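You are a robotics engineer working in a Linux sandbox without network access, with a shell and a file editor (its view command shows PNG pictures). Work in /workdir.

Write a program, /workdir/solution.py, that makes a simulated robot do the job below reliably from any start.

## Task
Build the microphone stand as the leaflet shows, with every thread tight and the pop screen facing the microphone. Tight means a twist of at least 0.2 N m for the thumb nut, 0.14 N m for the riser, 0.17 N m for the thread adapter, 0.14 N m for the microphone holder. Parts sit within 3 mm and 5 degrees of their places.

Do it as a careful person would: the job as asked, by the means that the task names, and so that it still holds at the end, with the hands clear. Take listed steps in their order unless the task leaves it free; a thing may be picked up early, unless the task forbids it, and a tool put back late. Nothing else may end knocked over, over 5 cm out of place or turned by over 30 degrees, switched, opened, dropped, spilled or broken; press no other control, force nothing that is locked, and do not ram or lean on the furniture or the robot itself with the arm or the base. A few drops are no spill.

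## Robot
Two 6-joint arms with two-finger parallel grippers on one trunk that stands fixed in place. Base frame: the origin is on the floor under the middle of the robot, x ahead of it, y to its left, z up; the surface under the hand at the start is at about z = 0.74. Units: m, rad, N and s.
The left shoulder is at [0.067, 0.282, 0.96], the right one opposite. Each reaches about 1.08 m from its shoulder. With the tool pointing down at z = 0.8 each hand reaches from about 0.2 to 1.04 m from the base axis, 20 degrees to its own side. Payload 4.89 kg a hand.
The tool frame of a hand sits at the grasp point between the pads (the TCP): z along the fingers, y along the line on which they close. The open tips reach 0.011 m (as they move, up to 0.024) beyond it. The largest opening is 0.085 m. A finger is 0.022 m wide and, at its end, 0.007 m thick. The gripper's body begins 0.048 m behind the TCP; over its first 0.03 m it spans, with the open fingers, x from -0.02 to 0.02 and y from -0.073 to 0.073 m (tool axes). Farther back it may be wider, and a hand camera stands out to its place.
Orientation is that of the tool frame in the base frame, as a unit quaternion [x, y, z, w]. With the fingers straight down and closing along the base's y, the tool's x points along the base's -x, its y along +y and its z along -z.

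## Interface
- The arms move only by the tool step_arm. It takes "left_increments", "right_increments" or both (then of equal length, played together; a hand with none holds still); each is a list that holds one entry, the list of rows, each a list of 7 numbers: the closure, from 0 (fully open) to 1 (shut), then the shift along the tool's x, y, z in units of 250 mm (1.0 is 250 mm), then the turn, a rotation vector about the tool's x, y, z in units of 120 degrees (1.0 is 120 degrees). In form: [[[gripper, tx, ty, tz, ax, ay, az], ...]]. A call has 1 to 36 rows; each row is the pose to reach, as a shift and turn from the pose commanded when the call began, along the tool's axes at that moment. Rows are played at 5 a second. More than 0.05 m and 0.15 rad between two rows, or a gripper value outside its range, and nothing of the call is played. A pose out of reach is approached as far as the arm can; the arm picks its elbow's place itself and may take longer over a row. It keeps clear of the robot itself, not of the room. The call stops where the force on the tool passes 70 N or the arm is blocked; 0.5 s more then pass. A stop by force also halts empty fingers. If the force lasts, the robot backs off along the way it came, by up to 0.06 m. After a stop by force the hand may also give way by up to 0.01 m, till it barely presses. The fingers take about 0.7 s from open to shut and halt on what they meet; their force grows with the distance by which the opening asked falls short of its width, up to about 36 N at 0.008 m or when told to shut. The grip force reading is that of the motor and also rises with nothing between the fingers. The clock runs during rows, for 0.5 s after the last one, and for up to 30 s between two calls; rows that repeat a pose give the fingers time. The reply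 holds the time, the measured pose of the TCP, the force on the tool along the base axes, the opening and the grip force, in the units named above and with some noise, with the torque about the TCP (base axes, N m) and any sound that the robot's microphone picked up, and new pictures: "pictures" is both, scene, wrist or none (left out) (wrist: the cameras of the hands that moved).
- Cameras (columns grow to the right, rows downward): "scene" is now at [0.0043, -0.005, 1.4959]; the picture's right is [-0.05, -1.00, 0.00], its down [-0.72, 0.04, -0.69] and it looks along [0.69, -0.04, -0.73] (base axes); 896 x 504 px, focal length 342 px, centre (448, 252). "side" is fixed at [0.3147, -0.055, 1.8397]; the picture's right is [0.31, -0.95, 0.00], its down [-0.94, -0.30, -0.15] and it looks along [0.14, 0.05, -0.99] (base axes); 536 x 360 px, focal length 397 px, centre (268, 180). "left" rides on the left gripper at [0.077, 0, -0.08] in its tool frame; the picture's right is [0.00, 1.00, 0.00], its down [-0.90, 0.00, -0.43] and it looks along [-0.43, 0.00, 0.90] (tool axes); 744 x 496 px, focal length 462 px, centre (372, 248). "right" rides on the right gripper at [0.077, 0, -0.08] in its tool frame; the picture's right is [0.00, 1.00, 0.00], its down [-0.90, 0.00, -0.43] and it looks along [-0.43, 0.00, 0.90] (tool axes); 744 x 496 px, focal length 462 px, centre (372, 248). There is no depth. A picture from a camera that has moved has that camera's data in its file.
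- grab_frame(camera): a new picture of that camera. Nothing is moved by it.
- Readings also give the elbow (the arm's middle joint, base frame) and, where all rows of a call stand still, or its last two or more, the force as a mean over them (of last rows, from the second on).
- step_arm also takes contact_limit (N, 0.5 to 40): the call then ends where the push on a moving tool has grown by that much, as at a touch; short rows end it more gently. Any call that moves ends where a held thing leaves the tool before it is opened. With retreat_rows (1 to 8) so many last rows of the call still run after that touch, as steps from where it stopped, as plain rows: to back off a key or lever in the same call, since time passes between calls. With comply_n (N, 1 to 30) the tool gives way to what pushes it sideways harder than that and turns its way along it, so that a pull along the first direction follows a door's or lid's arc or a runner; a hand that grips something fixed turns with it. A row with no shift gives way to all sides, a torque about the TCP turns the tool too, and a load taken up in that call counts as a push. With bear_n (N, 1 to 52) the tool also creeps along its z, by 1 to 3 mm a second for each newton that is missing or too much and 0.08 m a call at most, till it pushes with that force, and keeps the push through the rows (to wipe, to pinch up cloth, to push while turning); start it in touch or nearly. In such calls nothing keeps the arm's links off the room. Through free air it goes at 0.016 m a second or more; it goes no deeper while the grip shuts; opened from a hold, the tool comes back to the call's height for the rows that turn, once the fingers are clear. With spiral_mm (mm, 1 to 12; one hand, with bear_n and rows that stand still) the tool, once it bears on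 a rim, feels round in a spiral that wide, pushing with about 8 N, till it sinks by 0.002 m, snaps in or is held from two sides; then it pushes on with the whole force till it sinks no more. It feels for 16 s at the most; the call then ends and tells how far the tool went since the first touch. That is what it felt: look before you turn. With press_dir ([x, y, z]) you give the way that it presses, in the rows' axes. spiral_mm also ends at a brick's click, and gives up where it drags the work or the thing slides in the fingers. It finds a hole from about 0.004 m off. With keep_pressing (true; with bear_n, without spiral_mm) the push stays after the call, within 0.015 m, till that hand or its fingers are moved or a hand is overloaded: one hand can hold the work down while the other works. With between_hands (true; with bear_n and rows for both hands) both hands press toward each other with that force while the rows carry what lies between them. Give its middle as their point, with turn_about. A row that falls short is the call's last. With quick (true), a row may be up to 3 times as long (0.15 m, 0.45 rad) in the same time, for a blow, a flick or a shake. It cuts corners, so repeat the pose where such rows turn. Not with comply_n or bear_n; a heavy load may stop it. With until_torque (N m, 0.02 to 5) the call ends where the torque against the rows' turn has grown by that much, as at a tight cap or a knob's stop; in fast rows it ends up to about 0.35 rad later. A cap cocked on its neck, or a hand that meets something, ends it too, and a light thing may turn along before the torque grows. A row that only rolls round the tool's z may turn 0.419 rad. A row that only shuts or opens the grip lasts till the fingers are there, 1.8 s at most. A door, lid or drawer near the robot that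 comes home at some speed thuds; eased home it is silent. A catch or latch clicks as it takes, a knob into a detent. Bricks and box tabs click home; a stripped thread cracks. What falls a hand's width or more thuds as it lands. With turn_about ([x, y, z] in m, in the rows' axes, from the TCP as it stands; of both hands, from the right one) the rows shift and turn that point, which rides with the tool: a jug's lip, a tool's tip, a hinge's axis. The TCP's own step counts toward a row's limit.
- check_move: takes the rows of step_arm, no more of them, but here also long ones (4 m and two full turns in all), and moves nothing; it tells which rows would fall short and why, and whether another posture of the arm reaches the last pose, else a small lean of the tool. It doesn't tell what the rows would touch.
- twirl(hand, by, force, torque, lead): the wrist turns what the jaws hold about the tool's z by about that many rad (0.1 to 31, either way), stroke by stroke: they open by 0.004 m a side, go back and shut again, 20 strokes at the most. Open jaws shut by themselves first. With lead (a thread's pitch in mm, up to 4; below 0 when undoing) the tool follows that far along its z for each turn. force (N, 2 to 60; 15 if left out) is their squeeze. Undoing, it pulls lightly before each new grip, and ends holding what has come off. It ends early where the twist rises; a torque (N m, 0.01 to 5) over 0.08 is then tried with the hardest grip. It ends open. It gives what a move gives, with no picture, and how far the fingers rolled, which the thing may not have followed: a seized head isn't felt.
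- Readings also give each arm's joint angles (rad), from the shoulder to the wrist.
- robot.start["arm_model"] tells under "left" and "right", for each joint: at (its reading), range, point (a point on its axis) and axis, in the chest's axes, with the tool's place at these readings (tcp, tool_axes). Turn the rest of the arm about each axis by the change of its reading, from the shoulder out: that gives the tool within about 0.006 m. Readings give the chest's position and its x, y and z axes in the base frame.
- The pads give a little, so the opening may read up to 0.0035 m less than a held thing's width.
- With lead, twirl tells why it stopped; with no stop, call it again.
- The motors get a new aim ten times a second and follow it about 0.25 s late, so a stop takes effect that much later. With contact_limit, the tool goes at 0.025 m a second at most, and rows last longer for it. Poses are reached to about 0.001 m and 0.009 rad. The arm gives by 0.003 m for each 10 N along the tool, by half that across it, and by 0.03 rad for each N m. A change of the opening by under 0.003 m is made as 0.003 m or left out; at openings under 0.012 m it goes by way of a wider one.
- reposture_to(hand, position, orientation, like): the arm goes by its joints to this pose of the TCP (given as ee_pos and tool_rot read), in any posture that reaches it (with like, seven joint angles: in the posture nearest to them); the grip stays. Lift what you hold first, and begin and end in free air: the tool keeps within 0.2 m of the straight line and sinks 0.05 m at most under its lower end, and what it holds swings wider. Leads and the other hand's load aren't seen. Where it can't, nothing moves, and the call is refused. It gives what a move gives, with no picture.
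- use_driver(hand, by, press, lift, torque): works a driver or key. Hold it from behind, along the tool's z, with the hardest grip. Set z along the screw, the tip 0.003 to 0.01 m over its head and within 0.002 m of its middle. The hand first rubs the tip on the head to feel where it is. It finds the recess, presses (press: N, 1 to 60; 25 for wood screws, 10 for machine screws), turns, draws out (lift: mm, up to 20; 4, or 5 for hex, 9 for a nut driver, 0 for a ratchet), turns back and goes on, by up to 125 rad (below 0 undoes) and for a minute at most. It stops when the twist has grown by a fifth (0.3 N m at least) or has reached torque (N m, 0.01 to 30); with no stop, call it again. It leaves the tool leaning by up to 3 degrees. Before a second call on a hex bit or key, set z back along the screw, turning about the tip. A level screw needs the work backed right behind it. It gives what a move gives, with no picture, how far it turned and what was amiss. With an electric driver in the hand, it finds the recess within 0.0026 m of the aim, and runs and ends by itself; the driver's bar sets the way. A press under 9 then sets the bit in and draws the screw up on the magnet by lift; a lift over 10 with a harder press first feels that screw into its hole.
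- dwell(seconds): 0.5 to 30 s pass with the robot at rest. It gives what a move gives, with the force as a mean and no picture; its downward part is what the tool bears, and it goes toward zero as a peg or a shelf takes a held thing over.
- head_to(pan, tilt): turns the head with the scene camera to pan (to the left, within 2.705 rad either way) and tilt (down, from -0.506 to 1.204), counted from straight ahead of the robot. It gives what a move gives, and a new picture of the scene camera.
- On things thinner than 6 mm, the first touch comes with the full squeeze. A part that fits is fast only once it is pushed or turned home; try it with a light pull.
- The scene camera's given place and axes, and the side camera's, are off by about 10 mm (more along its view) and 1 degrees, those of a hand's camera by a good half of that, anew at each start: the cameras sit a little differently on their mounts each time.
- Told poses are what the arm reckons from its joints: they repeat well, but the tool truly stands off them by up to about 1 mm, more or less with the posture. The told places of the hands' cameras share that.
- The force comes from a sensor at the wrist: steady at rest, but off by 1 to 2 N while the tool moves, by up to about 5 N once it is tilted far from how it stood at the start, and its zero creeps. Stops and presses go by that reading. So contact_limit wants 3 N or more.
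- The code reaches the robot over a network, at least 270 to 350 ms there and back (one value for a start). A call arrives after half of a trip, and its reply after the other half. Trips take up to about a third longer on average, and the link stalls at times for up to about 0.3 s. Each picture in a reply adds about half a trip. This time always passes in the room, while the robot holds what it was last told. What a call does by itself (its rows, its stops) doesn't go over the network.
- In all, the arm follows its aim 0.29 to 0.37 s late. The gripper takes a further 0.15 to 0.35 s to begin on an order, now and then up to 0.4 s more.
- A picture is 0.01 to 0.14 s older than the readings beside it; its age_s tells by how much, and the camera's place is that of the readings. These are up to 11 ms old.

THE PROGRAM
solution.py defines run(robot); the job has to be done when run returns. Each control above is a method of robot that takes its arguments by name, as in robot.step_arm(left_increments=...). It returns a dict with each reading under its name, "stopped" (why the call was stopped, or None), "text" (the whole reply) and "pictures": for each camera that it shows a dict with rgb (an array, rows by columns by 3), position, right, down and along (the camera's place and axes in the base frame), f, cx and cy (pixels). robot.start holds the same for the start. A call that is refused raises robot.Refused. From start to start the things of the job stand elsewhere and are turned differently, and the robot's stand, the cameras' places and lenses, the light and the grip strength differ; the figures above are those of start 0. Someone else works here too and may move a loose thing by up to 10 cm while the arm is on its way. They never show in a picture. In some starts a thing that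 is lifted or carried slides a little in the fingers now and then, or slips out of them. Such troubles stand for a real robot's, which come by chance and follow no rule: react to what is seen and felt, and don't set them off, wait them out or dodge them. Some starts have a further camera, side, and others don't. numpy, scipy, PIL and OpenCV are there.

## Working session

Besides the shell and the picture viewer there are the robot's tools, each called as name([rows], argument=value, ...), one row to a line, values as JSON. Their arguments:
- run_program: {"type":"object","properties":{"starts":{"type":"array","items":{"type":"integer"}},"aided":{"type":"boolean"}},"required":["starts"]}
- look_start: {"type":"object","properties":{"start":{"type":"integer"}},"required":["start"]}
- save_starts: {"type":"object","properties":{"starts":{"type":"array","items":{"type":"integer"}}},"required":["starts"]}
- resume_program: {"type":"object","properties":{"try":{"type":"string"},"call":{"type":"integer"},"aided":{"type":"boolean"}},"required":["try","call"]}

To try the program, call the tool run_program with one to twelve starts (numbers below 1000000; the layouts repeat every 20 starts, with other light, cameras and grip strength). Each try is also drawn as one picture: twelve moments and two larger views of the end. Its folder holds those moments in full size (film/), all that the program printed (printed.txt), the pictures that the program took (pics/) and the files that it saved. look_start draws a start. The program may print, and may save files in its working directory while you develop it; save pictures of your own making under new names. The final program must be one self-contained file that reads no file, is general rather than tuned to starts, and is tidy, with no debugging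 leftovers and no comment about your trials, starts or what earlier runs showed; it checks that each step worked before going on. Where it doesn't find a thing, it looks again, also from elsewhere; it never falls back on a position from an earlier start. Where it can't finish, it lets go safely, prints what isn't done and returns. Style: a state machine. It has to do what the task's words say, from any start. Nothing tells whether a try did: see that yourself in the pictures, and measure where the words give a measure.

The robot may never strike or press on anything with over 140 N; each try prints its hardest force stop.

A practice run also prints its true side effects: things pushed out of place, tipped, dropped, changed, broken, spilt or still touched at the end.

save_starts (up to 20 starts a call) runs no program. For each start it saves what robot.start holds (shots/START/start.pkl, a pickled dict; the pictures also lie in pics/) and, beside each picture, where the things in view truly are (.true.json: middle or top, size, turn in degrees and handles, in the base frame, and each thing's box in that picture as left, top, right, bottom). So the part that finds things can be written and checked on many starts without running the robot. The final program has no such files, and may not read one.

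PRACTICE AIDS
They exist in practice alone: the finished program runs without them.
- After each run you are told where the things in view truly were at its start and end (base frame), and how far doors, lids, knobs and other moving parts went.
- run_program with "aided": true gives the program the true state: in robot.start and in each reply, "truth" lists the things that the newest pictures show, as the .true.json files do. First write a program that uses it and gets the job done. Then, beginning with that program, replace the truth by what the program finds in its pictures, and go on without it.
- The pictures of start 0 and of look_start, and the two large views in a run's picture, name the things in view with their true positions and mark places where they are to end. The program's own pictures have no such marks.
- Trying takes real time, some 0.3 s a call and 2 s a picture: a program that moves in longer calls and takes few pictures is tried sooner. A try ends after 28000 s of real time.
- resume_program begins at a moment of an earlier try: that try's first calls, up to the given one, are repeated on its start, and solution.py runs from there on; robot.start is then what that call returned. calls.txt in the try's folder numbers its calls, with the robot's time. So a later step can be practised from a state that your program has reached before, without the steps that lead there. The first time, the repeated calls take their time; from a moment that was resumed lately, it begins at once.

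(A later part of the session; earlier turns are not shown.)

```bash
cd /workdir && sed -n 60,400p src/a_geometry.py && cat src/b_parts.py src/b_tool.py
```

```text
    axis = np.cross(a, b)
    if norm(axis) < 1e-9:
        axis = np.cross(a, EX if abs(a[0]) < 0.9 else EY)
    return turn(unit(axis) * angle_between(a, b))


class Pose:
    """A rigid frame: origin p and axes in the columns of R."""

    def __init__(self, p=(0, 0, 0), R=np.eye(3)):
        self.p, self.R = np.array(p, float), np.array(R, float)

    def __matmul__(self, other):
        return Pose(self.R @ other.p + self.p, self.R @ other.R)

    @property
    def z(self):
        return self.R[:, 2]

    @property
    def tilt(self):
        return angle_between(self.z, UP)

    def inverse(self):
        return Pose(-self.R.T @ self.p, self.R.T)

    def to_world(self, points):
        return np.asarray(points) @ self.R.T + self.p

    def to_local(self, points):
        return (np.asarray(points) - self.p) @ self.R

    def shifted(self, offset):
        return Pose(self.p + offset, self.R)

    def turned(self, rotation, about):
        return Pose(rotation @ (self.p - about) + about, rotation @ self.R)


def angle_from(a, b):
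    """The angle by which one pose is turned from another."""
    return norm(turn_vector(a.R.T @ b.R))


def circle(radius, centre=(0, 0), start=0.0, stop=2 * np.pi, count=24):
    angles = np.linspace(start, stop, count, endpoint=stop - start < 2 * np.pi)
    return np.c_[np.cos(angles), np.sin(angles)] * radius + centre


def square(side, centre=(0, 0)):
    return np.array([(1, 1), (-1, 1), (-1, -1), (1, -1)]) * side / 2 + centre


# ------------------------------------------------------------------------------------------------
# Shapes: solids with the edges that a camera sees of them
# ------------------------------------------------------------------------------------------------

def fill(image, pixels, convex=False):
    corners = np.round(np.clip(pixels, -4000, 4000) * 8).astype(np.int32)
    cv2.fillPoly(image, [cv2.convexHull(corners) if convex else corners], 1, shift=3)


class Stencil:
    """Tells which points of a plane lie inside an outline with holes."""

    CELL = 0.1 * MM

    def __init__(self, outline, holes=()):
        self.low = outline.min(0) - 3 * self.CELL
        width, height = ((outline.max(0) - self.low) / self.CELL).astype(int) + 4
        image = np.zeros((height, width), np.uint8)
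        for value, loop in [(1, outline)] + [(0, hole) for hole in holes]:
            cv2.fillPoly(image, [np.round((loop - self.low) / self.CELL).astype(np.int32)], value)
        self.image = cv2.erode(image, np.ones((5, 5), np.uint8)) > 0

    def inside(self, a, b):
        column = np.clip(((a - self.low[0]) / self.CELL + 0.5).astype(int), 0, self.image.shape[1] - 1)
        row = np.clip(((b - self.low[1]) / self.CELL + 0.5).astype(int), 0, self.image.shape[0] - 1)
        return self.image[row, column]


def outward_normals(loop):
    """Normals of the sides of a counter-clockwise polygon."""
    along = unit(np.roll(loop, -1, 0) - loop)
    return np.c_[along[:, 1], -along[:, 0]]


class Lathe:
    """A body of revolution; its (radius, height) profile runs counter-clockwise."""

    def __init__(self, profile, frame=Pose()):
        self.profile, self.frame = np.array(profile, float) * MM, frame
        self.normals = outward_normals(self.profile)
        self.stencil = Stencil(np.where(self.profile[:, :1] > 0, self.profile, self.profile - [MM, 0]))
        self.rings = np.array([np.c_[circle(radius), np.full(24, height)] for radius, height in self.profile])

    def paint(self, image, project):
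        rings = project(self.frame.to_world(self.rings))
        for i in np.flatnonzero(self.normals[:, 0] > 0.1):
            fill(image, np.concatenate([rings[i], rings[(i + 1) % len(rings)]]), convex=True)

    def inside(self, points):
        return self.stencil.inside(np.hypot(points[..., 0], points[..., 1]), points[..., 2])

    def creases(self, spacing):
        """Rows of point, tangent and the normals of the two faces that meet there."""
        rows = []
        for i, (radius, height) in enumerate(self.profile):
            if radius > 0:
                ring = np.pad(circle(1.0, count=max(12, int(2 * np.pi * radius / spacing))), ((0, 0), (0, 1)))
                faces = [ring * n[0] + UP * n[1] for n in (self.normals[i - 1], self.normals[i])]
                rows.append(np.stack([ring * radius + UP * height, np.cross(UP, ring), *faces], 1))
        return np.concatenate(rows)

    def sides(self, spacing):
        """Rows of radius, height and normal along the outer walls."""
        rows = []
        for a, b, normal in zip(self.profile, np.roll(self.profile, -1, 0), self.normals):
            if normal[0] > 0.1 and a[0] + b[0] > 0:
                count = int(norm(b - a) / spacing + 0.5)
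                rows += [[*(a + (b - a) * (k + 0.5) / count), *normal] for k in range(count)]
        return np.array(rows).reshape(-1, 4)

    def skin(self, spacing):
        points = []
        for a, b in zip(self.profile, np.roll(self.profile, -1, 0)):
            for radius, height in np.linspace(a, b, int(norm(b - a) / spacing) + 1, endpoint=False):
                ring = circle(radius, count=int(2 * np.pi * radius / spacing) + 1)
                points.append(np.c_[ring, np.full(len(ring), height)])
        return np.concatenate(points)


class Prism:
    """A counter-clockwise outline with holes, drawn out between two heights."""

    def __init__(self, outline, bottom, top, holes=(), frame=Pose()):
        self.loops = [np.array(outline) * MM] + [np.array(hole)[::-1] * MM for hole in holes]
        self.bottom, self.top, self.frame = bottom * MM, top * MM, frame
        self.stencil = Stencil(self.loops[0], self.loops[1:])

    def paint(self, image, project):
        for height in np.linspace(self.bottom, self.top, 3):
            fill(image, project(self.frame.to_world(np.c_[self.loops[0], np.full(len(self.loops[0]), height)])))

    def inside(self, points):
        within = (points[..., 2] > self.bottom + 0.2 * MM) & (points[..., 2] < self.top - 0.2 * MM)
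        return within & self.stencil.inside(points[..., 0], points[..., 1])

    def creases(self, spacing):
        rows = []
        for loop in self.loops:
            normals = np.pad(outward_normals(loop), ((0, 0), (0, 1)))
            corners = np.pad(loop, ((0, 0), (0, 1)))
            for i, (a, b) in enumerate(zip(corners, np.roll(corners, -1, 0))):
                count = max(1, int(norm(b - a) / spacing))
                for k in range(count):
                    point = a + (b - a) * (k + 0.5) / count
                    rows.append([point + UP * self.top, unit(b - a), normals[i], UP])
                    rows.append([point + UP * self.bottom, unit(b - a), normals[i], -UP])
                if normals[i - 1] @ normals[i] < 0.5:
                    heights = np.arange(self.bottom + spacing, self.top - spacing / 2, spacing)
                    rows += [[a + UP * height, UP, normals[i - 1], normals[i]] for height in heights]
        return np.array(rows)

    def sides(self, spacing):
        return np.zeros((0, 4))

    def skin(self, spacing):
        low, high = self.loops[0].min(0), self.loops[0].max(0)
        x, y = np.meshgrid(*[np.arange(a + spacing / 2, b, spacing) for a, b in zip(low, high)])
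        face = np.stack([x, y, np.full_like(x, self.top)], -1)[self.stencil.inside(x, y)]
        return np.concatenate([face, self.creases(spacing)[:, 0]])


class Shape:
    """A rigid union of solids. Its origin is the middle of its underside, and its z points up."""

    def __init__(self, *solids, spacing=1.5 * MM):
        self.solids = solids
        self.round = all(isinstance(s, Lathe) and not s.frame.p.any() for s in solids)
        self.walls = [solid.sides(spacing) for solid in solids]
        creases = []
        for solid in solids:
            rows = solid.creases(spacing) @ solid.frame.R.T
            rows[:, 0] += solid.frame.p
            creases.append(rows)
        self.creases = np.concatenate(creases)
        self.skin = np.concatenate([s.frame.to_world(s.skin(2.5 * spacing)) for s in solids])
        self.height = self.skin[:, 2].max()
        self.middle = UP * self.height / 2
        self.reach = norm(self.skin - self.middle).max()

    def inside(self, points):
        return np.any([solid.inside(solid.frame.to_local(points)) for solid in self.solids], 0)

    def hides(self, points, eye):
        """Which of the points this shape hides from the eye; all in the shape's own frame."""
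        rays = unit(eye - points)
        closest = np.einsum("ij,ij->i", self.middle - points, rays)
        miss = norm(points + rays * closest[:, None] - self.middle)
        near = np.flatnonzero((miss < self.reach) & (closest > -self.reach))
        hidden = np.zeros(len(points), bool)
        if len(near):
            half = np.sqrt(self.reach ** 2 - miss[near] ** 2)
            first, last = np.maximum(closest[near] - half, 0.5 * MM), closest[near] + half
            steps = first[:, None] + np.maximum(last - first, 0)[:, None] * np.linspace(0, 1, 36) ** 1.5
            hidden[near] = self.inside(points[near, None] + rays[near, None] * steps[..., None]).any(1)
        return hidden

    def edges(self, eye):
        """Points, tangents and weights of the edges that face the eye, hidden ones included."""
        point, tangent, first, second = self.creases.transpose(1, 0, 2)
        sight = unit(eye - point)
        facing = np.stack([np.einsum("ij,ij->i", sight, n) for n in (first, second)]) > 0
        bend = np.einsum("ij,ij->i", first, second)
        weight = np.where(facing[0] != facing[1], 1.0, (0.2 * (bend < 0.3) + 0.2 * (bend < 0.75)) * facing[0])
        if self.round:  # an outer rim hardly shows against the shape's own shoulder
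            rims = np.flatnonzero((weight == 1) & (np.einsum("ij,ij->i", (first + second)[:, :2], point[:, :2]) > 0))
            behind = point[rims, None] - sight[rims, None] * np.arange(3, 16, 3)[:, None] * MM
            weight[rims[self.inside(behind).any(1)]] = 0.2
        parts = [(point[weight > 0], tangent[weight > 0], weight[weight > 0])]
        for solid, wall in zip(self.solids, self.walls):
            local = solid.frame.to_local(eye)
            radius, height, outward, upward = wall.T
            cosine = (radius - upward * (local[2] - height) / outward) / max(norm(local[:2]), 1e-9)
            seen = np.abs(cosine) < 1
            for sign in (-1, 1):
                angle = heading(local) + sign * np.arccos(cosine[seen])
                ring = np.c_[np.cos(angle), np.sin(angle), np.zeros_like(angle)]
                rim = ring * radius[seen, None] + UP * height[seen, None]
                along = UP * outward[seen, None] - ring * upward[seen, None]
                parts.append((solid.frame.to_world(rim), along @ solid.frame.R.T, np.ones(len(rim))))
        return [np.concatenate(column) for column in zip(*parts)]


# ------------------------------------------------------------------------------------------------
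# The kit, drawn in millimetres
# ------------------------------------------------------------------------------------------------

STUD_ANGLES = np.array([-30, 90, 210]) * DEG
STUDS = [level(angle) * 54 for angle in STUD_ANGLES]
SOCKET = np.array([0, -60, 0])  # for the pop screen, on the base
BLOCK = np.array([85, 30, 9])  # for the pop screen, on its tray
TRAY_HEIGHT = 9 * MM
POST_HEIGHT = 16 * MM
BASE_HEIGHT = 20 * MM
ON_EDGE = turn(EX * np.pi / 2)


def at(x, y, z=0):
    return Pose(np.array([x, y, z]) * MM)


def rectangle(x0, x1, y0, y1):
    return np.array([(x1, y1), (x0, y1), (x0, y0), (x1, y0)])


def ring_shape(outer, inner, height, chamfer, lead):
    return Shape(Lathe([(inner + lead, 0), (outer - chamfer, 0), (outer, chamfer), (outer, height - chamfer),
                        (outer - chamfer, height), (inner + lead, height), (inner, height - lead), (inner, lead)]))


def base_fittings():
    studs = [Lathe([(0, 19), (3.9, 19), (3.9, 61.6), (2.7, 62.8), (0, 62.8)], at(*stud)) for stud in STUDS]
    return *studs, Prism(square(18.8, SOCKET[:2]), 19, 36, [square(7.9, SOCKET[:2])])


def plate_shape():
    arm, hub = 12.1, 22.1
    root = np.arcsin(arm / hub)
    rim = []
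    for angle, stud in zip(STUD_ANGLES, STUDS):
        rim.append(circle(arm, stud[:2], angle - np.pi / 2, angle + np.pi / 2, 16))
        rim.append(circle(hub, (0, 0), angle + root, angle + 120 * DEG - root, 8))
    boss = Lathe([(0, 5), (12.9, 5), (12.9, 19.2), (11.9, 20.2), (3.9, 20.2), (3.9, 26.9), (2.7, 28.1), (0, 28.1)])
    return Shape(Prism(np.concatenate(rim), 0, 6, [circle(4.5, stud[:2], count=20) for stud in STUDS]), boss)


def pop_screen_shape():
    rod = Lathe([(0, 17), (2.9, 17), (2.9, 59.5), (5.8, 59.5), (6.8, 60.5), (6.8, 94), (5.8, 95), (2.9, 95),
                 (2.9, 165), (0, 165)])
    disc = Lathe([(0, -1), (30.5, -1), (30.5, -3), (33, -3), (33.9, -2.1), (33.9, 2.1), (33, 3), (30.5, 3), (30.5, 1),
                  (0, 1)], Pose(UP * 198 * MM, ON_EDGE))
    return Shape(Prism(square(7.4), 0, 18), rod, disc, spacing=1.8 * MM)


def peg(x, y, radius, height):
    return Lathe([(0, 8), (radius, 8), (radius, 8.4 + height), (radius - 0.6, 9 + height), (0, 9 + height)], at(x, y))


def post(x, y):
    return Lathe([(0, 8), (8, 8), (8, 16), (3.4, 16), (3.4, 19.4), (2.8, 20), (0, 20)], at(x, y))


def washer_tray_shape():
    pegs = [peg(x, y, 3.2, 6) for x in (-105, -50, 5) for y in (-95, -40, 90)]
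    posts = [post(x, 25) for x in (-105, -50, 5)] + [post(*(level(a * DEG)[:2] * 54 + [70, 0])) for a in (0, 120, 240)]
    return Shape(Prism(rectangle(-135, 135, -130, 130), 0, 9), *pegs, *posts, spacing=2 * MM)


def tray_block():
    return Prism(square(18.3, BLOCK[:2]), 8, 26.2, [square(8, BLOCK[:2])])


def collar_tray_shape():
    pegs = [peg(-95, -70, 3.8, 7), peg(-95, 70, 3.8, 7), peg(-20, 70, 6.7, 6), post(-95, 0)]
    cup = Lathe([(12.8, 8), (18.8, 8), (18.8, 24), (17.8, 25), (12.8, 25)], at(-20, 0))
    return Shape(Prism(rectangle(-135, 135, -110, 110), 0, 9), *pegs, cup, tray_block(), spacing=2 * MM)


SHAPES = {
    "base": Shape(Lathe([(0, 2), (77.9, 2), (77.9, 16), (74, 19.9), (0, 19.9)]), *base_fittings(), spacing=2 * MM),
    "fittings": Shape(*base_fittings()),
    "block": Shape(tray_block()),
    "bush": ring_shape(11, 4.4, 12.1, 1.3, 1.3),
    "plate": plate_shape(),
    "washer": ring_shape(12, 4.4, 4, 0.5, 0.5),
    "nut": Shape(Lathe([(4.8, 0), (8.3, 0), (8.3, 4.6), (13.1, 4.6), (13.6, 5.1), (13.6, 14.5), (13.1, 15), (4.1, 15),
                        (4.1, 0.7)])),
    "riser": Shape(Lathe([(4, 0), (11, 0), (11, 7), (11.3, 8), (11.3, 30), (11, 31), (11, 37.8), (4.6, 37.8),
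                          (4.6, 50.6), (3.2, 52), (0, 52), (0, 12), (4, 12)])),
    "collar": ring_shape(14.9, 5.2, 5.2, 0.8, 1),
    "adapter": Shape(Lathe([(4.8, 0), (10.5, 0), (11.2, 0.7), (11.2, 17), (10.2, 18), (7.8, 18), (7.8, 23.8),
                            (6.5, 25.1), (0, 25.1), (0, 12), (4.8, 12)])),
    "holder": Shape(Lathe([(8, 0), (12.3, 0), (12.3, 8.3), (16, 14), (16, 36.8), (13.6, 36.8), (12.4, 35.6),
                           (12.4, 13.7), (0, 13.7), (0, 10), (8, 10)])),
    "microphone": Shape(Lathe([(0, 0), (11.8, 0), (11.8, 54), (17, 67.6), (17, 89.8), (13.6, 96.2), (0, 99)]),
                        spacing=2 * MM),
    "windscreen": Shape(Lathe([(17, 0), (23.8, 0), (24.8, 1), (24.8, 29.3), (20.7, 37), (12.6, 42.5), (0, 44), (0, 29),
                               (17, 29)]), spacing=2 * MM),
    "pop screen": pop_screen_shape(),
    "washer tray": washer_tray_shape(),
    "collar tray": collar_tray_shape(),
    "leaflet": Shape(Prism(rectangle(0, 297, -210, 210), -4, 0, frame=Pose(UP * 4 * MM, turn(-EY * 61 * DEG))),
                     Prism(rectangle(5, 150, -210, 210), 0, 4), spacing=5 * MM),
}


@dataclass(frozen=True)
class Part:
    """How a kind of part looks and is handled, in millimetres."""

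    tone: str
    width: float  # between the fingers
    band: tuple  # the heights between which it has that width
    tips: tuple  # heights of the finger tips for a grip from above, best first
    length: float = 0.0  # between its end faces, if it can be held by them
    reversible: bool = False
    torque: float = 0.0  # N m to which its thread is tightened
    pitch: float = 0.0
    squeeze: float = 8  # how far the opening asked falls short of its width
    symmetry: int = 24  # how many of its turns about the upright are tried; all are alike

    @property
    def flat(self):
        """Whether it is so thin that it falls flat by itself when it is let go aslant."""
        return self.band[1] < 5


PARTS = {
    "bush": Part("red", 22, (1.3, 10.8), (3, 5, 7), length=12.1, reversible=True, squeeze=3.5),
    "plate": Part("grey", 26, (7, 19), (8, 11, 14), symmetry=3),
    "washer": Part("grey", 24, (0.5, 3.5), (-1.5, 0.8), reversible=True),
    "nut": Part("brass", 27, (5, 14.5), (4, 6.5, 9), length=15, torque=0.3, pitch=1.25),
    "riser": Part("grey", 22.6, (8, 30), (14, 19, 24), length=52, torque=0.22, pitch=1.25),
    "collar": Part("blue", 30, (0.8, 4.4), (-1.5, 0.8), reversible=True),
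    "adapter": Part("brass", 22.4, (1, 17), (4, 7, 10), length=25.1, torque=0.26, pitch=1.59),
    "holder": Part("grey", 32, (14, 36.8), (15, 20, 26), torque=0.22, pitch=0.94),
    "microphone": Part("grey", 34, (67.6, 89.8), (66, 72, 78)),
    "windscreen": Part("blue", 50, (1, 29), (12, 16, 20), squeeze=5),
    "pop screen": Part("grey", 6.5, (164, 232), (210, 198), symmetry=2),
}
POP_FROM_THE_SIDE = (Part("grey", 13.6, (61, 94), (), symmetry=2), Part("grey", 5.8, (104, 150), (), symmetry=2))


@dataclass(frozen=True, eq=False)
class Step:
    """One part of the leaflet's steps, in millimetres."""

    kind: str
    seat: np.ndarray  # where its underside ends up, in the frame of the base
    entry: float  # how far above its seat it meets what it goes on


def on_studs(kind, height, entry):
    return [Step(kind, stud + UP * height, entry) for stud in STUDS]


STEPS = [
    *on_studs("bush", 20, 43),
    Step("plate", UP * 32, 31),
    *on_studs("bush", 38, 25),
    *on_studs("washer", 50, 13),
    *on_studs("nut", 54, 7.5),
    Step("riser", UP * 52, 4.9),
    Step("collar", UP * 90, 14),
    Step("adapter", UP * 95, 4.8),
    Step("holder", UP * 113, 2.8),
    Step("microphone", UP * 127.3, 23),
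    Step("windscreen", UP * 197, 29),
    Step("pop screen", SOCKET + UP * 20, 16),
]


# ------------------------------------------------------------------------------------------------
# The gripper's outline
# ------------------------------------------------------------------------------------------------

FULL_OPENING = 85.2 * MM
CAMERA_IN_TOOL = Pose([0.077, 0, -0.08], turn(-EY * 25.46 * DEG) @ turn(UP * 90 * DEG))


def tip_reach(gap):
    """How far the finger tips reach beyond the TCP at this opening."""
    return np.sqrt((57.5 * MM) ** 2 - (gap / 2 - 5.7 * MM) ** 2) - 33 * MM


def gripper_boxes(gap):
    """Low and high corners, in the tool frame, of boxes that enclose the hand; the pads come first."""
    half, tip = gap / 2 / MM, tip_reach(gap) / MM
    finger = [((-6.5, half, tip - 10), (6.5, half + 7.5, tip)),
              ((-11, half, tip - 38), (11, half + 7.5, tip - 1.5)),
              ((-9, half + 5, tip - 40), (9, half + 17, tip - 11)),
              ((-21, half, tip - 62), (21, half + 34, tip - 36))]
    boxes = []
    for low, high in finger:
        boxes += [(low, high), ((low[0], -high[1], low[2]), (high[0], -low[1], high[2]))]
    span = 66 + half / 4
    boxes += [((-12, -half - 47, -60), (12, half + 47, -38)), ((-24, -span, -100), (24, span, -46)),
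              ((-58, -43, -150), (45, 43, -78)), ((40, -26, -128), (108, 26, -66))]
    return np.array(boxes) * MM


def box_corners(boxes):
    return np.stack([boxes[:, picks, (0, 1, 2)] for picks in product((0, 1), repeat=3)], 1)


def box_distances(boxes, points):
    """For each box, the signed distance to the nearest of the points."""
    along = np.ascontiguousarray(points.T)
    excess = np.maximum(boxes[:, 0, :, None] - along, along - boxes[:, 1, :, None])
    outside = np.sqrt((np.maximum(excess, 0) ** 2).sum(1))
    return (outside + np.minimum(excess.max(1), 0)).min(1, initial=np.inf)


def segment_distance(a, b, points):
    share = np.clip((points - a) @ (b - a) / ((b - a) @ (b - a)), 0, 1)
    return norm(points - a - share[:, None] * (b - a)).min(initial=np.inf)


def pads_shape():
    """The ends of the open fingers, in the tool frame."""
    tip, half = tip_reach(FULL_OPENING) / MM, FULL_OPENING / 2 / MM
    face = np.concatenate([[(11, tip - 13)], circle(4.85, (6.15, tip - 4.85), 0, np.pi / 2, 5),
                           circle(4.85, (-6.15, tip - 4.85), np.pi / 2, np.pi, 5), [(-11, tip - 13)]])
    shape = Shape(*[Prism(face, *sorted(side * np.array([half + 0.1, half + 6.6])), frame=Pose(R=ON_EDGE))
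                    for side in (-1, 1)], spacing=MM)
    shape.creases = shape.creases[shape.creases[:, 0, 2] > (tip - 11) * MM]
    return shape


SHAPES["pads"] = pads_shape()
```

```bash
cd /workdir && cat src/c_vision.py src/d_finding.py
```

```text
# ------------------------------------------------------------------------------------------------
# Pictures and the fitting of shapes to them
# ------------------------------------------------------------------------------------------------

def ramp(value, low, high):
    return np.clip((value - low) / (high - low), 0, 1)


def chroma(rgb):
    """The logarithms of red over green and of blue over green."""
    logs = np.log(rgb + 6.0)
    return logs[..., ::2] - logs[..., 1:2]


class Camera:
    """How a hand camera truly sits and sees, relative to what it tells."""

    def __init__(self):
        self.mount = CAMERA_IN_TOOL  # its told place on the tool
        self.offset, self.zoom = Pose(), 1.0
        self.wood = None
        self.calibrated = False

    def find_mount(self, views, positions):
        """Finds how far along its view the camera is told to sit, from the tool's positions read with the views."""
        rows = np.concatenate([np.c_[np.eye(3), view.told.z] for view in views])
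        misses = np.ravel([view.tool.p for view in views]) - np.ravel(positions)
        self.mount = self.mount @ Pose(UP * np.linalg.lstsq(rows, misses, rcond=None)[0][3])

    def balance(self, rgb):
        """Notes how the camera shows the bench's wood, from a picture that is mostly bench."""
        pixels = cv2.blur(rgb, (5, 5))[::4, ::4].reshape(-1, 3).astype(np.float32)
        tints = chroma(pixels)
        warm = tints[:, 0] - tints[:, 1] > 0.5
        self.wood = np.median(pixels[warm & (pixels[:, 1] >= np.percentile(pixels[warm, 1], 30))], 0)


class View:
    """One picture of a hand camera, with the hand itself masked out."""

    def __init__(self, picture, camera, gap):
        axes = np.array([picture["right"], picture["down"], picture["along"]]).T
        self.told = Pose(picture["position"], Rotation.from_matrix(axes).as_matrix())
        self.camera, self.gap = camera, gap
        self.told_focal = picture["f"]
        self.centre = np.array([picture["cx"], picture["cy"]]) - 0.5
        self.rgb = picture["rgb"]
        self.smooth = cv2.GaussianBlur(np.sqrt(self.rgb.astype(np.float32)) * 16, (0, 0), 0.7)
        self.mask_hand()

    def mask_hand(self):
        self.blind = np.zeros(self.rgb.shape[:2], np.uint8)
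        for corners in box_corners(gripper_boxes(self.gap)[:8]):
            fill(self.blind, self.project(self.tool.to_world(corners)), convex=True)
        margin = 5 if self.camera.calibrated else 71
        self.blind = cv2.dilate(self.blind, np.ones((margin, margin), np.uint8))

    @property
    def tool(self):
        return self.told @ self.camera.mount.inverse()

    @property
    def pose(self):
        return self.told @ self.camera.offset

    @property
    def focal(self):
        return self.told_focal * self.camera.zoom

    @cached_property
    def tones(self):
        """For each pixel, how much it looks like each material, from 0 to 1."""
        rgb = cv2.GaussianBlur(self.rgb.astype(np.float32), (0, 0), 0.9)
        red, blue = np.moveaxis(chroma(rgb) - chroma(self.camera.wood), -1, 0)
        light = rgb[..., 0] / self.camera.wood[0]
        glare = ramp(light, 1.0, 1.15) * ramp(-red, 0.06, 0.11) * ramp(-blue, -0.15, -0.05)
        dark = ramp(-light, -0.38, -0.27)
        tones = {"red": ramp(red, 0.28, 0.48), "blue": ramp(blue - red, 0.9, 1.2),
                 "brass": np.maximum(ramp(-blue, 0.15, 0.28), glare)}
        tones["grey"] = np.maximum(ramp(blue - red, 0.08, 0.22), 0.35 * dark) * (1 - np.maximum(tones["blue"], glare))
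        tones["any"] = np.max([dark, *tones.values()], 0)
        tones["floor"] = ramp(light, 0.36, 0.6) * (1 - tones["any"])
        tones["tray"] = ramp(red, 0.02, 0.08) * (1 - tones["any"])
        tones["bench"] = ramp(light, 0.55, 0.7) * (1 - tones["any"])
        return tones

    def project(self, points):
        local = self.pose.to_local(points)
        return local[..., :2] / np.maximum(local[..., 2:], MM) * self.focal + self.centre

    def rays(self, pixels):
        flat = (np.asarray(pixels) - self.centre) / self.focal
        return unit(np.concatenate([flat, np.ones_like(flat[..., :1])], -1)) @ self.pose.R.T

    def on_level(self, pixels, height):
        rays, eye = self.rays(pixels), self.pose.p
        return eye + rays * (height - eye[2]) / np.minimum(rays[..., 2:], -1e-3)

    def shows(self, pixels, border=4):
        rows, columns = self.blind.shape
        inside = (pixels >= border).all(-1) & (pixels < [columns - border, rows - border]).all(-1)
        return inside & (self.read(self.blind, pixels) == 0)

    @staticmethod
    def read(image, pixels):
        column = np.clip(np.round(pixels[..., 0]), 0, image.shape[1] - 1).astype(int)
        row = np.clip(np.round(pixels[..., 1]), 0, image.shape[0] - 1).astype(int)
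        return image[row, column]


@dataclass(eq=False)
class Thing:
    """A shape at a pose."""

    kind: str
    pose: Pose
    match: float = 0.0  # the share of its edges that the pictures showed
    standing: bool = False  # whether it rests flat on a level support

    @property
    def shape(self):
        return SHAPES[self.kind]

    @property
    def middle(self):
        return self.pose.to_world(self.shape.middle)

    @property
    def skin(self):
        return self.pose.to_world(self.shape.skin)

    def turn_up(self):
        """Counts the upper end as the top, where a part's ends are alike."""
        if PARTS[self.kind].reversible and self.pose.z[2] < 0:
            self.pose = self.pose.turned(turn(self.pose.R[:, 0] * np.pi), self.middle)

    def silhouette(self, view, size, corner=(0, 0), scale=1.0):
        """The pixels that the thing covers, in a window of the scaled picture."""
        image = np.zeros(size, np.uint8)
        for solid in self.shape.solids:
            solid.paint(image, lambda points: view.project(self.pose.to_world(points)) * scale - corner)
        return image


@dataclass
class Outline:
    """The edge points of a thing that one view should show."""

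    points: np.ndarray
    pixels: np.ndarray
    normals: np.ndarray
    weights: np.ndarray


def outline(view, thing, others=()):
    eye = view.pose.p
    points, tangents, weights = thing.shape.edges(thing.pose.to_local(eye))
    points, tangents = thing.pose.to_world(points), tangents @ thing.pose.R.T
    pixels = view.project(points)
    along = view.project(points + tangents * MM) - pixels
    keep = np.flatnonzero(view.shows(pixels) & (view.pose.to_local(points)[:, 2] > 0.03))
    for body in [thing] + [other for other in others if other is not thing]:
        keep = keep[~body.shape.hides(body.pose.to_local(points[keep]), body.pose.to_local(eye))]
    full = view.focal * MM / norm(points[keep] - eye)
    weights = weights[keep] * np.minimum(norm(along[keep]) / full, 1)
    along = unit(along[keep])
    return Outline(points[keep], pixels[keep], np.c_[along[:, 1], -along[:, 0]], weights)


def find_edges(view, line, span):
    """Signed distance to the likeliest edge across each outline point, and how clear that edge is."""
    steps = np.arange(-span - 1.5, span + 1.51, 0.5)
    across = line.pixels[:, None] + line.normals[:, None] * steps[:, None]
    tangents = line.normals[:, None, ::-1] * [-1, 1]
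    bands = [cv2.remap(view.smooth, (across + tangents * k).astype(np.float32), None, cv2.INTER_LINEAR,
                       borderMode=cv2.BORDER_REPLICATE) for k in (-1.5, 0, 1.5)]
    colours = np.mean(bands, 0)
    slope = colours[:, 2:] - colours[:, :-2]
    hue = slope - slope.mean(-1, keepdims=True)
    strength = np.sqrt((slope ** 2).mean(-1) + 3 * (hue ** 2).mean(-1))
    before, middle, after = strength[:, :-2], strength[:, 1:-1], strength[:, 2:]
    score = np.sqrt(middle) * (middle >= before) * (middle > after) * np.exp(-0.7 * (steps[2:-2] / span) ** 2)
    rows, best = np.arange(len(score)), score.argmax(1)
    a, b, c = before[rows, best], middle[rows, best], after[rows, best]
    offset = steps[2:-2][best] + 0.25 * np.clip((a - c) / np.minimum(a - 2 * b + c, -1e-6), -1, 1)
    return offset, np.clip((b - 2.5) / 6, 0, 1) * (score[rows, best] > 0)


def edge_equations(view, thing, others, span):
    """Edge points with their pixel gradients, misfits and robust weights."""
    line = outline(view, thing, others)
    if not len(line.points):
        return np.zeros((0, 3)), np.zeros((0, 3)), np.zeros(0), np.zeros(0)
    offset, clarity = find_edges(view, line, span)
    camera = view.pose
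    local = camera.to_local(line.points)
    depthwise = -np.einsum("ij,ij->i", line.normals, local[:, :2]) / local[:, 2]
    gradient = (np.c_[line.normals, depthwise] * view.focal / local[:, 2:]) @ camera.R.T
    weight = line.weights * clarity / (1 + (offset / (0.3 * span)) ** 2)
    return line.points, gradient, offset, weight


def agreement(views, thing, others=(), tolerance=1.0):
    """Share of the thing's expected edges that the pictures show, and how many were expected."""
    hits = total = 0.0
    for view in views:
        line = outline(view, thing, others)
        if len(line.points):
            offset, clarity = find_edges(view, line, 2.0)
            hits += (line.weights * clarity * np.exp(-0.5 * (offset / tolerance) ** 2)).sum()
            total += line.weights.sum()
    return hits / max(total, 1e-9), total


def tone_share(view, thing, others=()):
    """Share of a part's unhidden surface that the picture shows in its tone."""
    points = thing.skin[view.shows(view.project(thing.skin))]
    for other in others:
        if other is not thing:
            points = points[~other.shape.hides(other.pose.to_local(points), other.pose.to_local(view.pose.p))]
    return (view.read(view.tones[PARTS[thing.kind].tone], view.project(points)) > 0.3).sum() / max(len(points), 1)


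def fit_pose(views, thing, others=(), spans=(8, 5, 3, 3, 2, 2), slack=(0.02,) * 3 + (0.5,) * 3, axes=np.eye(3)):
    """Moves the thing onto the edges of the pictures.

    slack says how far it may be expected to be from where it is: three shifts of its middle and three
    turns, along the given axes.
    """
    stiffness = np.diag(3.0 / np.array(slack) ** 2)
    moved = np.zeros(6)
    for span in spans:
        normal, right = stiffness.copy(), -stiffness @ moved
        middle = thing.middle
        for view in views:
            points, gradient, offset, weight = edge_equations(view, thing, others, span)
            rows = np.c_[gradient @ axes, np.cross(points - middle, gradient) @ axes]
            normal += rows.T @ (rows * weight[:, None])
            right += rows.T @ (offset * weight)
        step = np.linalg.solve(normal, right)
        moved += step
        thing.pose = thing.pose.turned(turn(axes @ step[3:]), middle).shifted(axes @ step[:3])
    return thing


# ------------------------------------------------------------------------------------------------
# Finding the bench, the base, the trays and the leaflet
# ------------------------------------------------------------------------------------------------

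LEVEL = (1e-4, 1e-4)  # the slack in tilt that keeps a fit level
YAWS = np.arange(-36, 37, 6) * DEG  # by which a tray or the leaflet may be turned


def grid(centre, half_x, half_y, step):
    ticks = [np.arange(-(half // step), half // step + 1) * step for half in (half_x, half_y)]
    x, y = np.meshgrid(*ticks, indexing="ij")
    return centre + np.stack([x, y, np.zeros_like(x)], -1)


def tone_at(views, tone, points):
    """The mean tone at the points over the views that show them, and the number of those views."""
    total, count = 0.0, 0
    for view in views:
        pixels = view.project(points)
        shown = view.shows(pixels)
        total, count = total + view.read(view.tones[tone], pixels) * shown, count + shown
    return total / np.maximum(count, 1), count


def sweep(views, tone, rim, outward, centre, half, yaws, step):
    """The level pose at which the tone is best found inside the rim points and not outside them, and its score."""
    def best_of(centres, yaws, band):
        found = []
        for yaw in yaws:
            rotation = turn(UP * yaw)
            (inside, first), (outside, second) = [
                tone_at(views, tone, centres[:, None] + (rim + outward * side * band) @ rotation.T) for side in (-1, 1)]
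            shown = first * second > 0
            scores = ((inside - outside) * shown).mean(1) / np.sqrt(np.maximum(shown.mean(1), 0.3))
            found.append((Pose(centres[scores.argmax()], rotation), scores.max()))
        return max(found, key=lambda each: each[1])

    coarse, score = best_of(grid(centre, *half, step).reshape(-1, 3), yaws, 1.3 * step)
    spread = np.linspace(-1, 1, 7) * (yaws[1] - yaws[0]) if len(yaws) > 1 else np.zeros(1)
    nearby = grid(coarse.p, 1.5 * step, 1.5 * step, step / 3).reshape(-1, 3)
    return best_of(nearby, heading(coarse.R[:, 0]) + spread, step / 2)[0], score


def rim_of(loop, count):
    """Points along the sides of a polygon, and their outward normals."""
    shares = (np.arange(count) + 0.5) / count
    points = loop[:, None] + (np.roll(loop, -1, 0) - loop)[:, None] * shares[:, None]
    return [np.pad(a, ((0, 0), (0, 1))) for a in (points.reshape(-1, 2), np.repeat(outward_normals(loop), count, 0))]


def find_base(views, centre, half, mounted=()):
    """The base by its disc, turned to its brass socket; None where no such disc shows."""
    rim, outward = rim_of(circle(78 * MM), 1)
    pose, score = sweep(views, "any", rim + UP * 16 * MM, outward, centre, half, [0.0], 12 * MM)
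    if score < 0.45:
        return None
    socket = np.pad(circle(7, SOCKET[:2], count=12), ((0, 0), (0, 1))) + UP * 34
    marks = [socket] + [socket - socket.mean(0) + step.seat + UP * 15 for step in mounted if step.kind == "nut"]
    yaws = np.arange(0, 360, 2) * DEG
    points = np.array([pose.p + np.concatenate(marks) * MM @ turn(UP * yaw).T for yaw in yaws])
    scores = (tone_at(views, "brass", points)[0] - tone_at(views, "grey", points)[0]).mean(1)
    return Thing("base", Pose(pose.p, turn(UP * yaws[scores.argmax()])))


def find_tray(views, kind, centre, half):
    rim, outward = rim_of(SHAPES[kind].solids[0].loops[0], 8)
    pose, score = sweep(views, "tray", rim + UP * TRAY_HEIGHT, outward, centre, half, YAWS, 15 * MM)
    if score < 0.4:
        return None
    return fit_pose(views, Thing(kind, pose), slack=(0.01, 0.01, 1e-5, *LEVEL, 0.05))


def find_leaflet(views, centre, half):
    board = SHAPES["leaflet"].solids[0].frame
    rim, outward = rim_of(rectangle(0, 0.16, -0.21, 0.21), 10)
    lower = outward[:, 0] < 0.5
    rim, outward = board.to_world(rim[lower]), outward[lower] @ board.R.T
    pose, score = sweep(views, "any", rim, outward, centre, half, YAWS, 15 * MM)
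    if score < 0.25:
        return None
    return fit_pose(views, Thing("leaflet", pose), spans=(5, 3, 3), slack=(0.003, 0.003, 0.0005, *LEVEL, 0.02))


@dataclass
class Bench:
    height: float
    low: np.ndarray
    high: np.ndarray

    def holds(self, points, margin=0.0):
        return ((points[..., :2] > self.low + margin) & (points[..., :2] < self.high - margin)).all(-1)


def find_bench(views, centre):
    """The bench top around a point of it."""
    points = grid(centre, 0.6, 0.9, 5 * MM)
    tone, count = tone_at(views, "bench", points)
    wood, seen = tone > 0.45, count > 0
    limits = []
    for axis in (0, 1):
        across = np.abs(points[..., 1 - axis] - centre[1 - axis]) < (0.5, 0.12)[axis]
        share = (wood & across).sum(1 - axis) / np.maximum((seen & across).sum(1 - axis), 1)
        places = points[..., axis].mean(1 - axis)[share > 0.3]
        limits.append((places.min(), places.max()))
    return Bench(centre[2], *np.array(limits).T)


def adjust_camera(views, base):
    """Moves the camera on its mount, and the base, onto the edges of the base and of the finger tips."""
    camera = views[0].camera
    stiffness = np.diag(3 / np.array([0.02, 0.02, 0.002, *LEVEL, 0.2] + [0.015] * 3 + [0.03] * 3 + [0.002]) ** 2)
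    moved = np.zeros(13)
    spans = [(span, 0) for span in (16, 14, 12, 10, 8, 6, 4, 3)] + [(3, span) for span in (10, 7, 4, 3, 3)]
    for base_span, pad_span in spans:
        camera.calibrated = base_span < 8
        normal, right = stiffness.copy(), -stiffness @ moved
        for view in views:
            view.blind[:] = 0
            sets = [(0, edge_equations(view, Thing("pads", view.tool), (), pad_span))] if pad_span else []
            view.mask_hand()
            for share, (points, gradient, offset, weight) in sets + [(1, edge_equations(view, base, (), base_span))]:
                local, slope = view.pose.to_local(points), gradient @ view.pose.R
                rows = np.c_[share * gradient, share * np.cross(points - base.middle, gradient),
                             -slope, -np.cross(local, slope), -slope[:, 2] * local[:, 2]]
                normal += rows.T @ (rows * weight[:, None])
                right += rows.T @ (offset * weight)
        step = np.linalg.solve(normal, right)
        moved += step
        base.pose = base.pose.turned(turn(step[3:6]), base.middle).shifted(step[:3])
        camera.offset = camera.offset @ Pose(step[6:9], turn(step[9:12]))
        camera.zoom *= 1 + step[12]
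    views[0].blind[:] = 0
    return (agreement(views[1:], base)[0] + agreement(views[:1], Thing("pads", views[0].tool))[0]) / 2


def calibrate(views, near):
    """Finds how the camera sits, from pictures of the base with the hand turned in different ways.

    Returns the base as this camera sees it, or None.
    """
    camera, trials = views[0].camera, []
    for depth in (0, 0.012, -0.012):
        camera.offset, camera.zoom = Pose(UP * depth), 1.0
        views[0].mask_hand()
        seen = [find_base([view], near, (0.06, 0.06)) for view in views]
        if None in seen:
            continue
        rows = np.concatenate([np.c_[np.eye(2), -view.tool.R[:2, :2]] for view in views])
        solved = np.linalg.lstsq(rows, np.concatenate([each.pose.p[:2] for each in seen]), rcond=None)[0]
        camera.offset = camera.offset.shifted(CAMERA_IN_TOOL.R.T @ [*solved[2:], 0])
        base = find_base(views, np.array([*solved[:2], near[2]]), (0.02, 0.02))
        if base:
            base.match = adjust_camera(views, base)
            trials.append((base, camera.offset, camera.zoom))
    base, camera.offset, camera.zoom = max(trials, key=lambda trial: trial[0].match, default=(None, Pose(), 1.0))
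    camera.calibrated = base is not None and base.match > 0.6
    for view in views:
        view.mask_hand()
    return base if camera.calibrated else None
```

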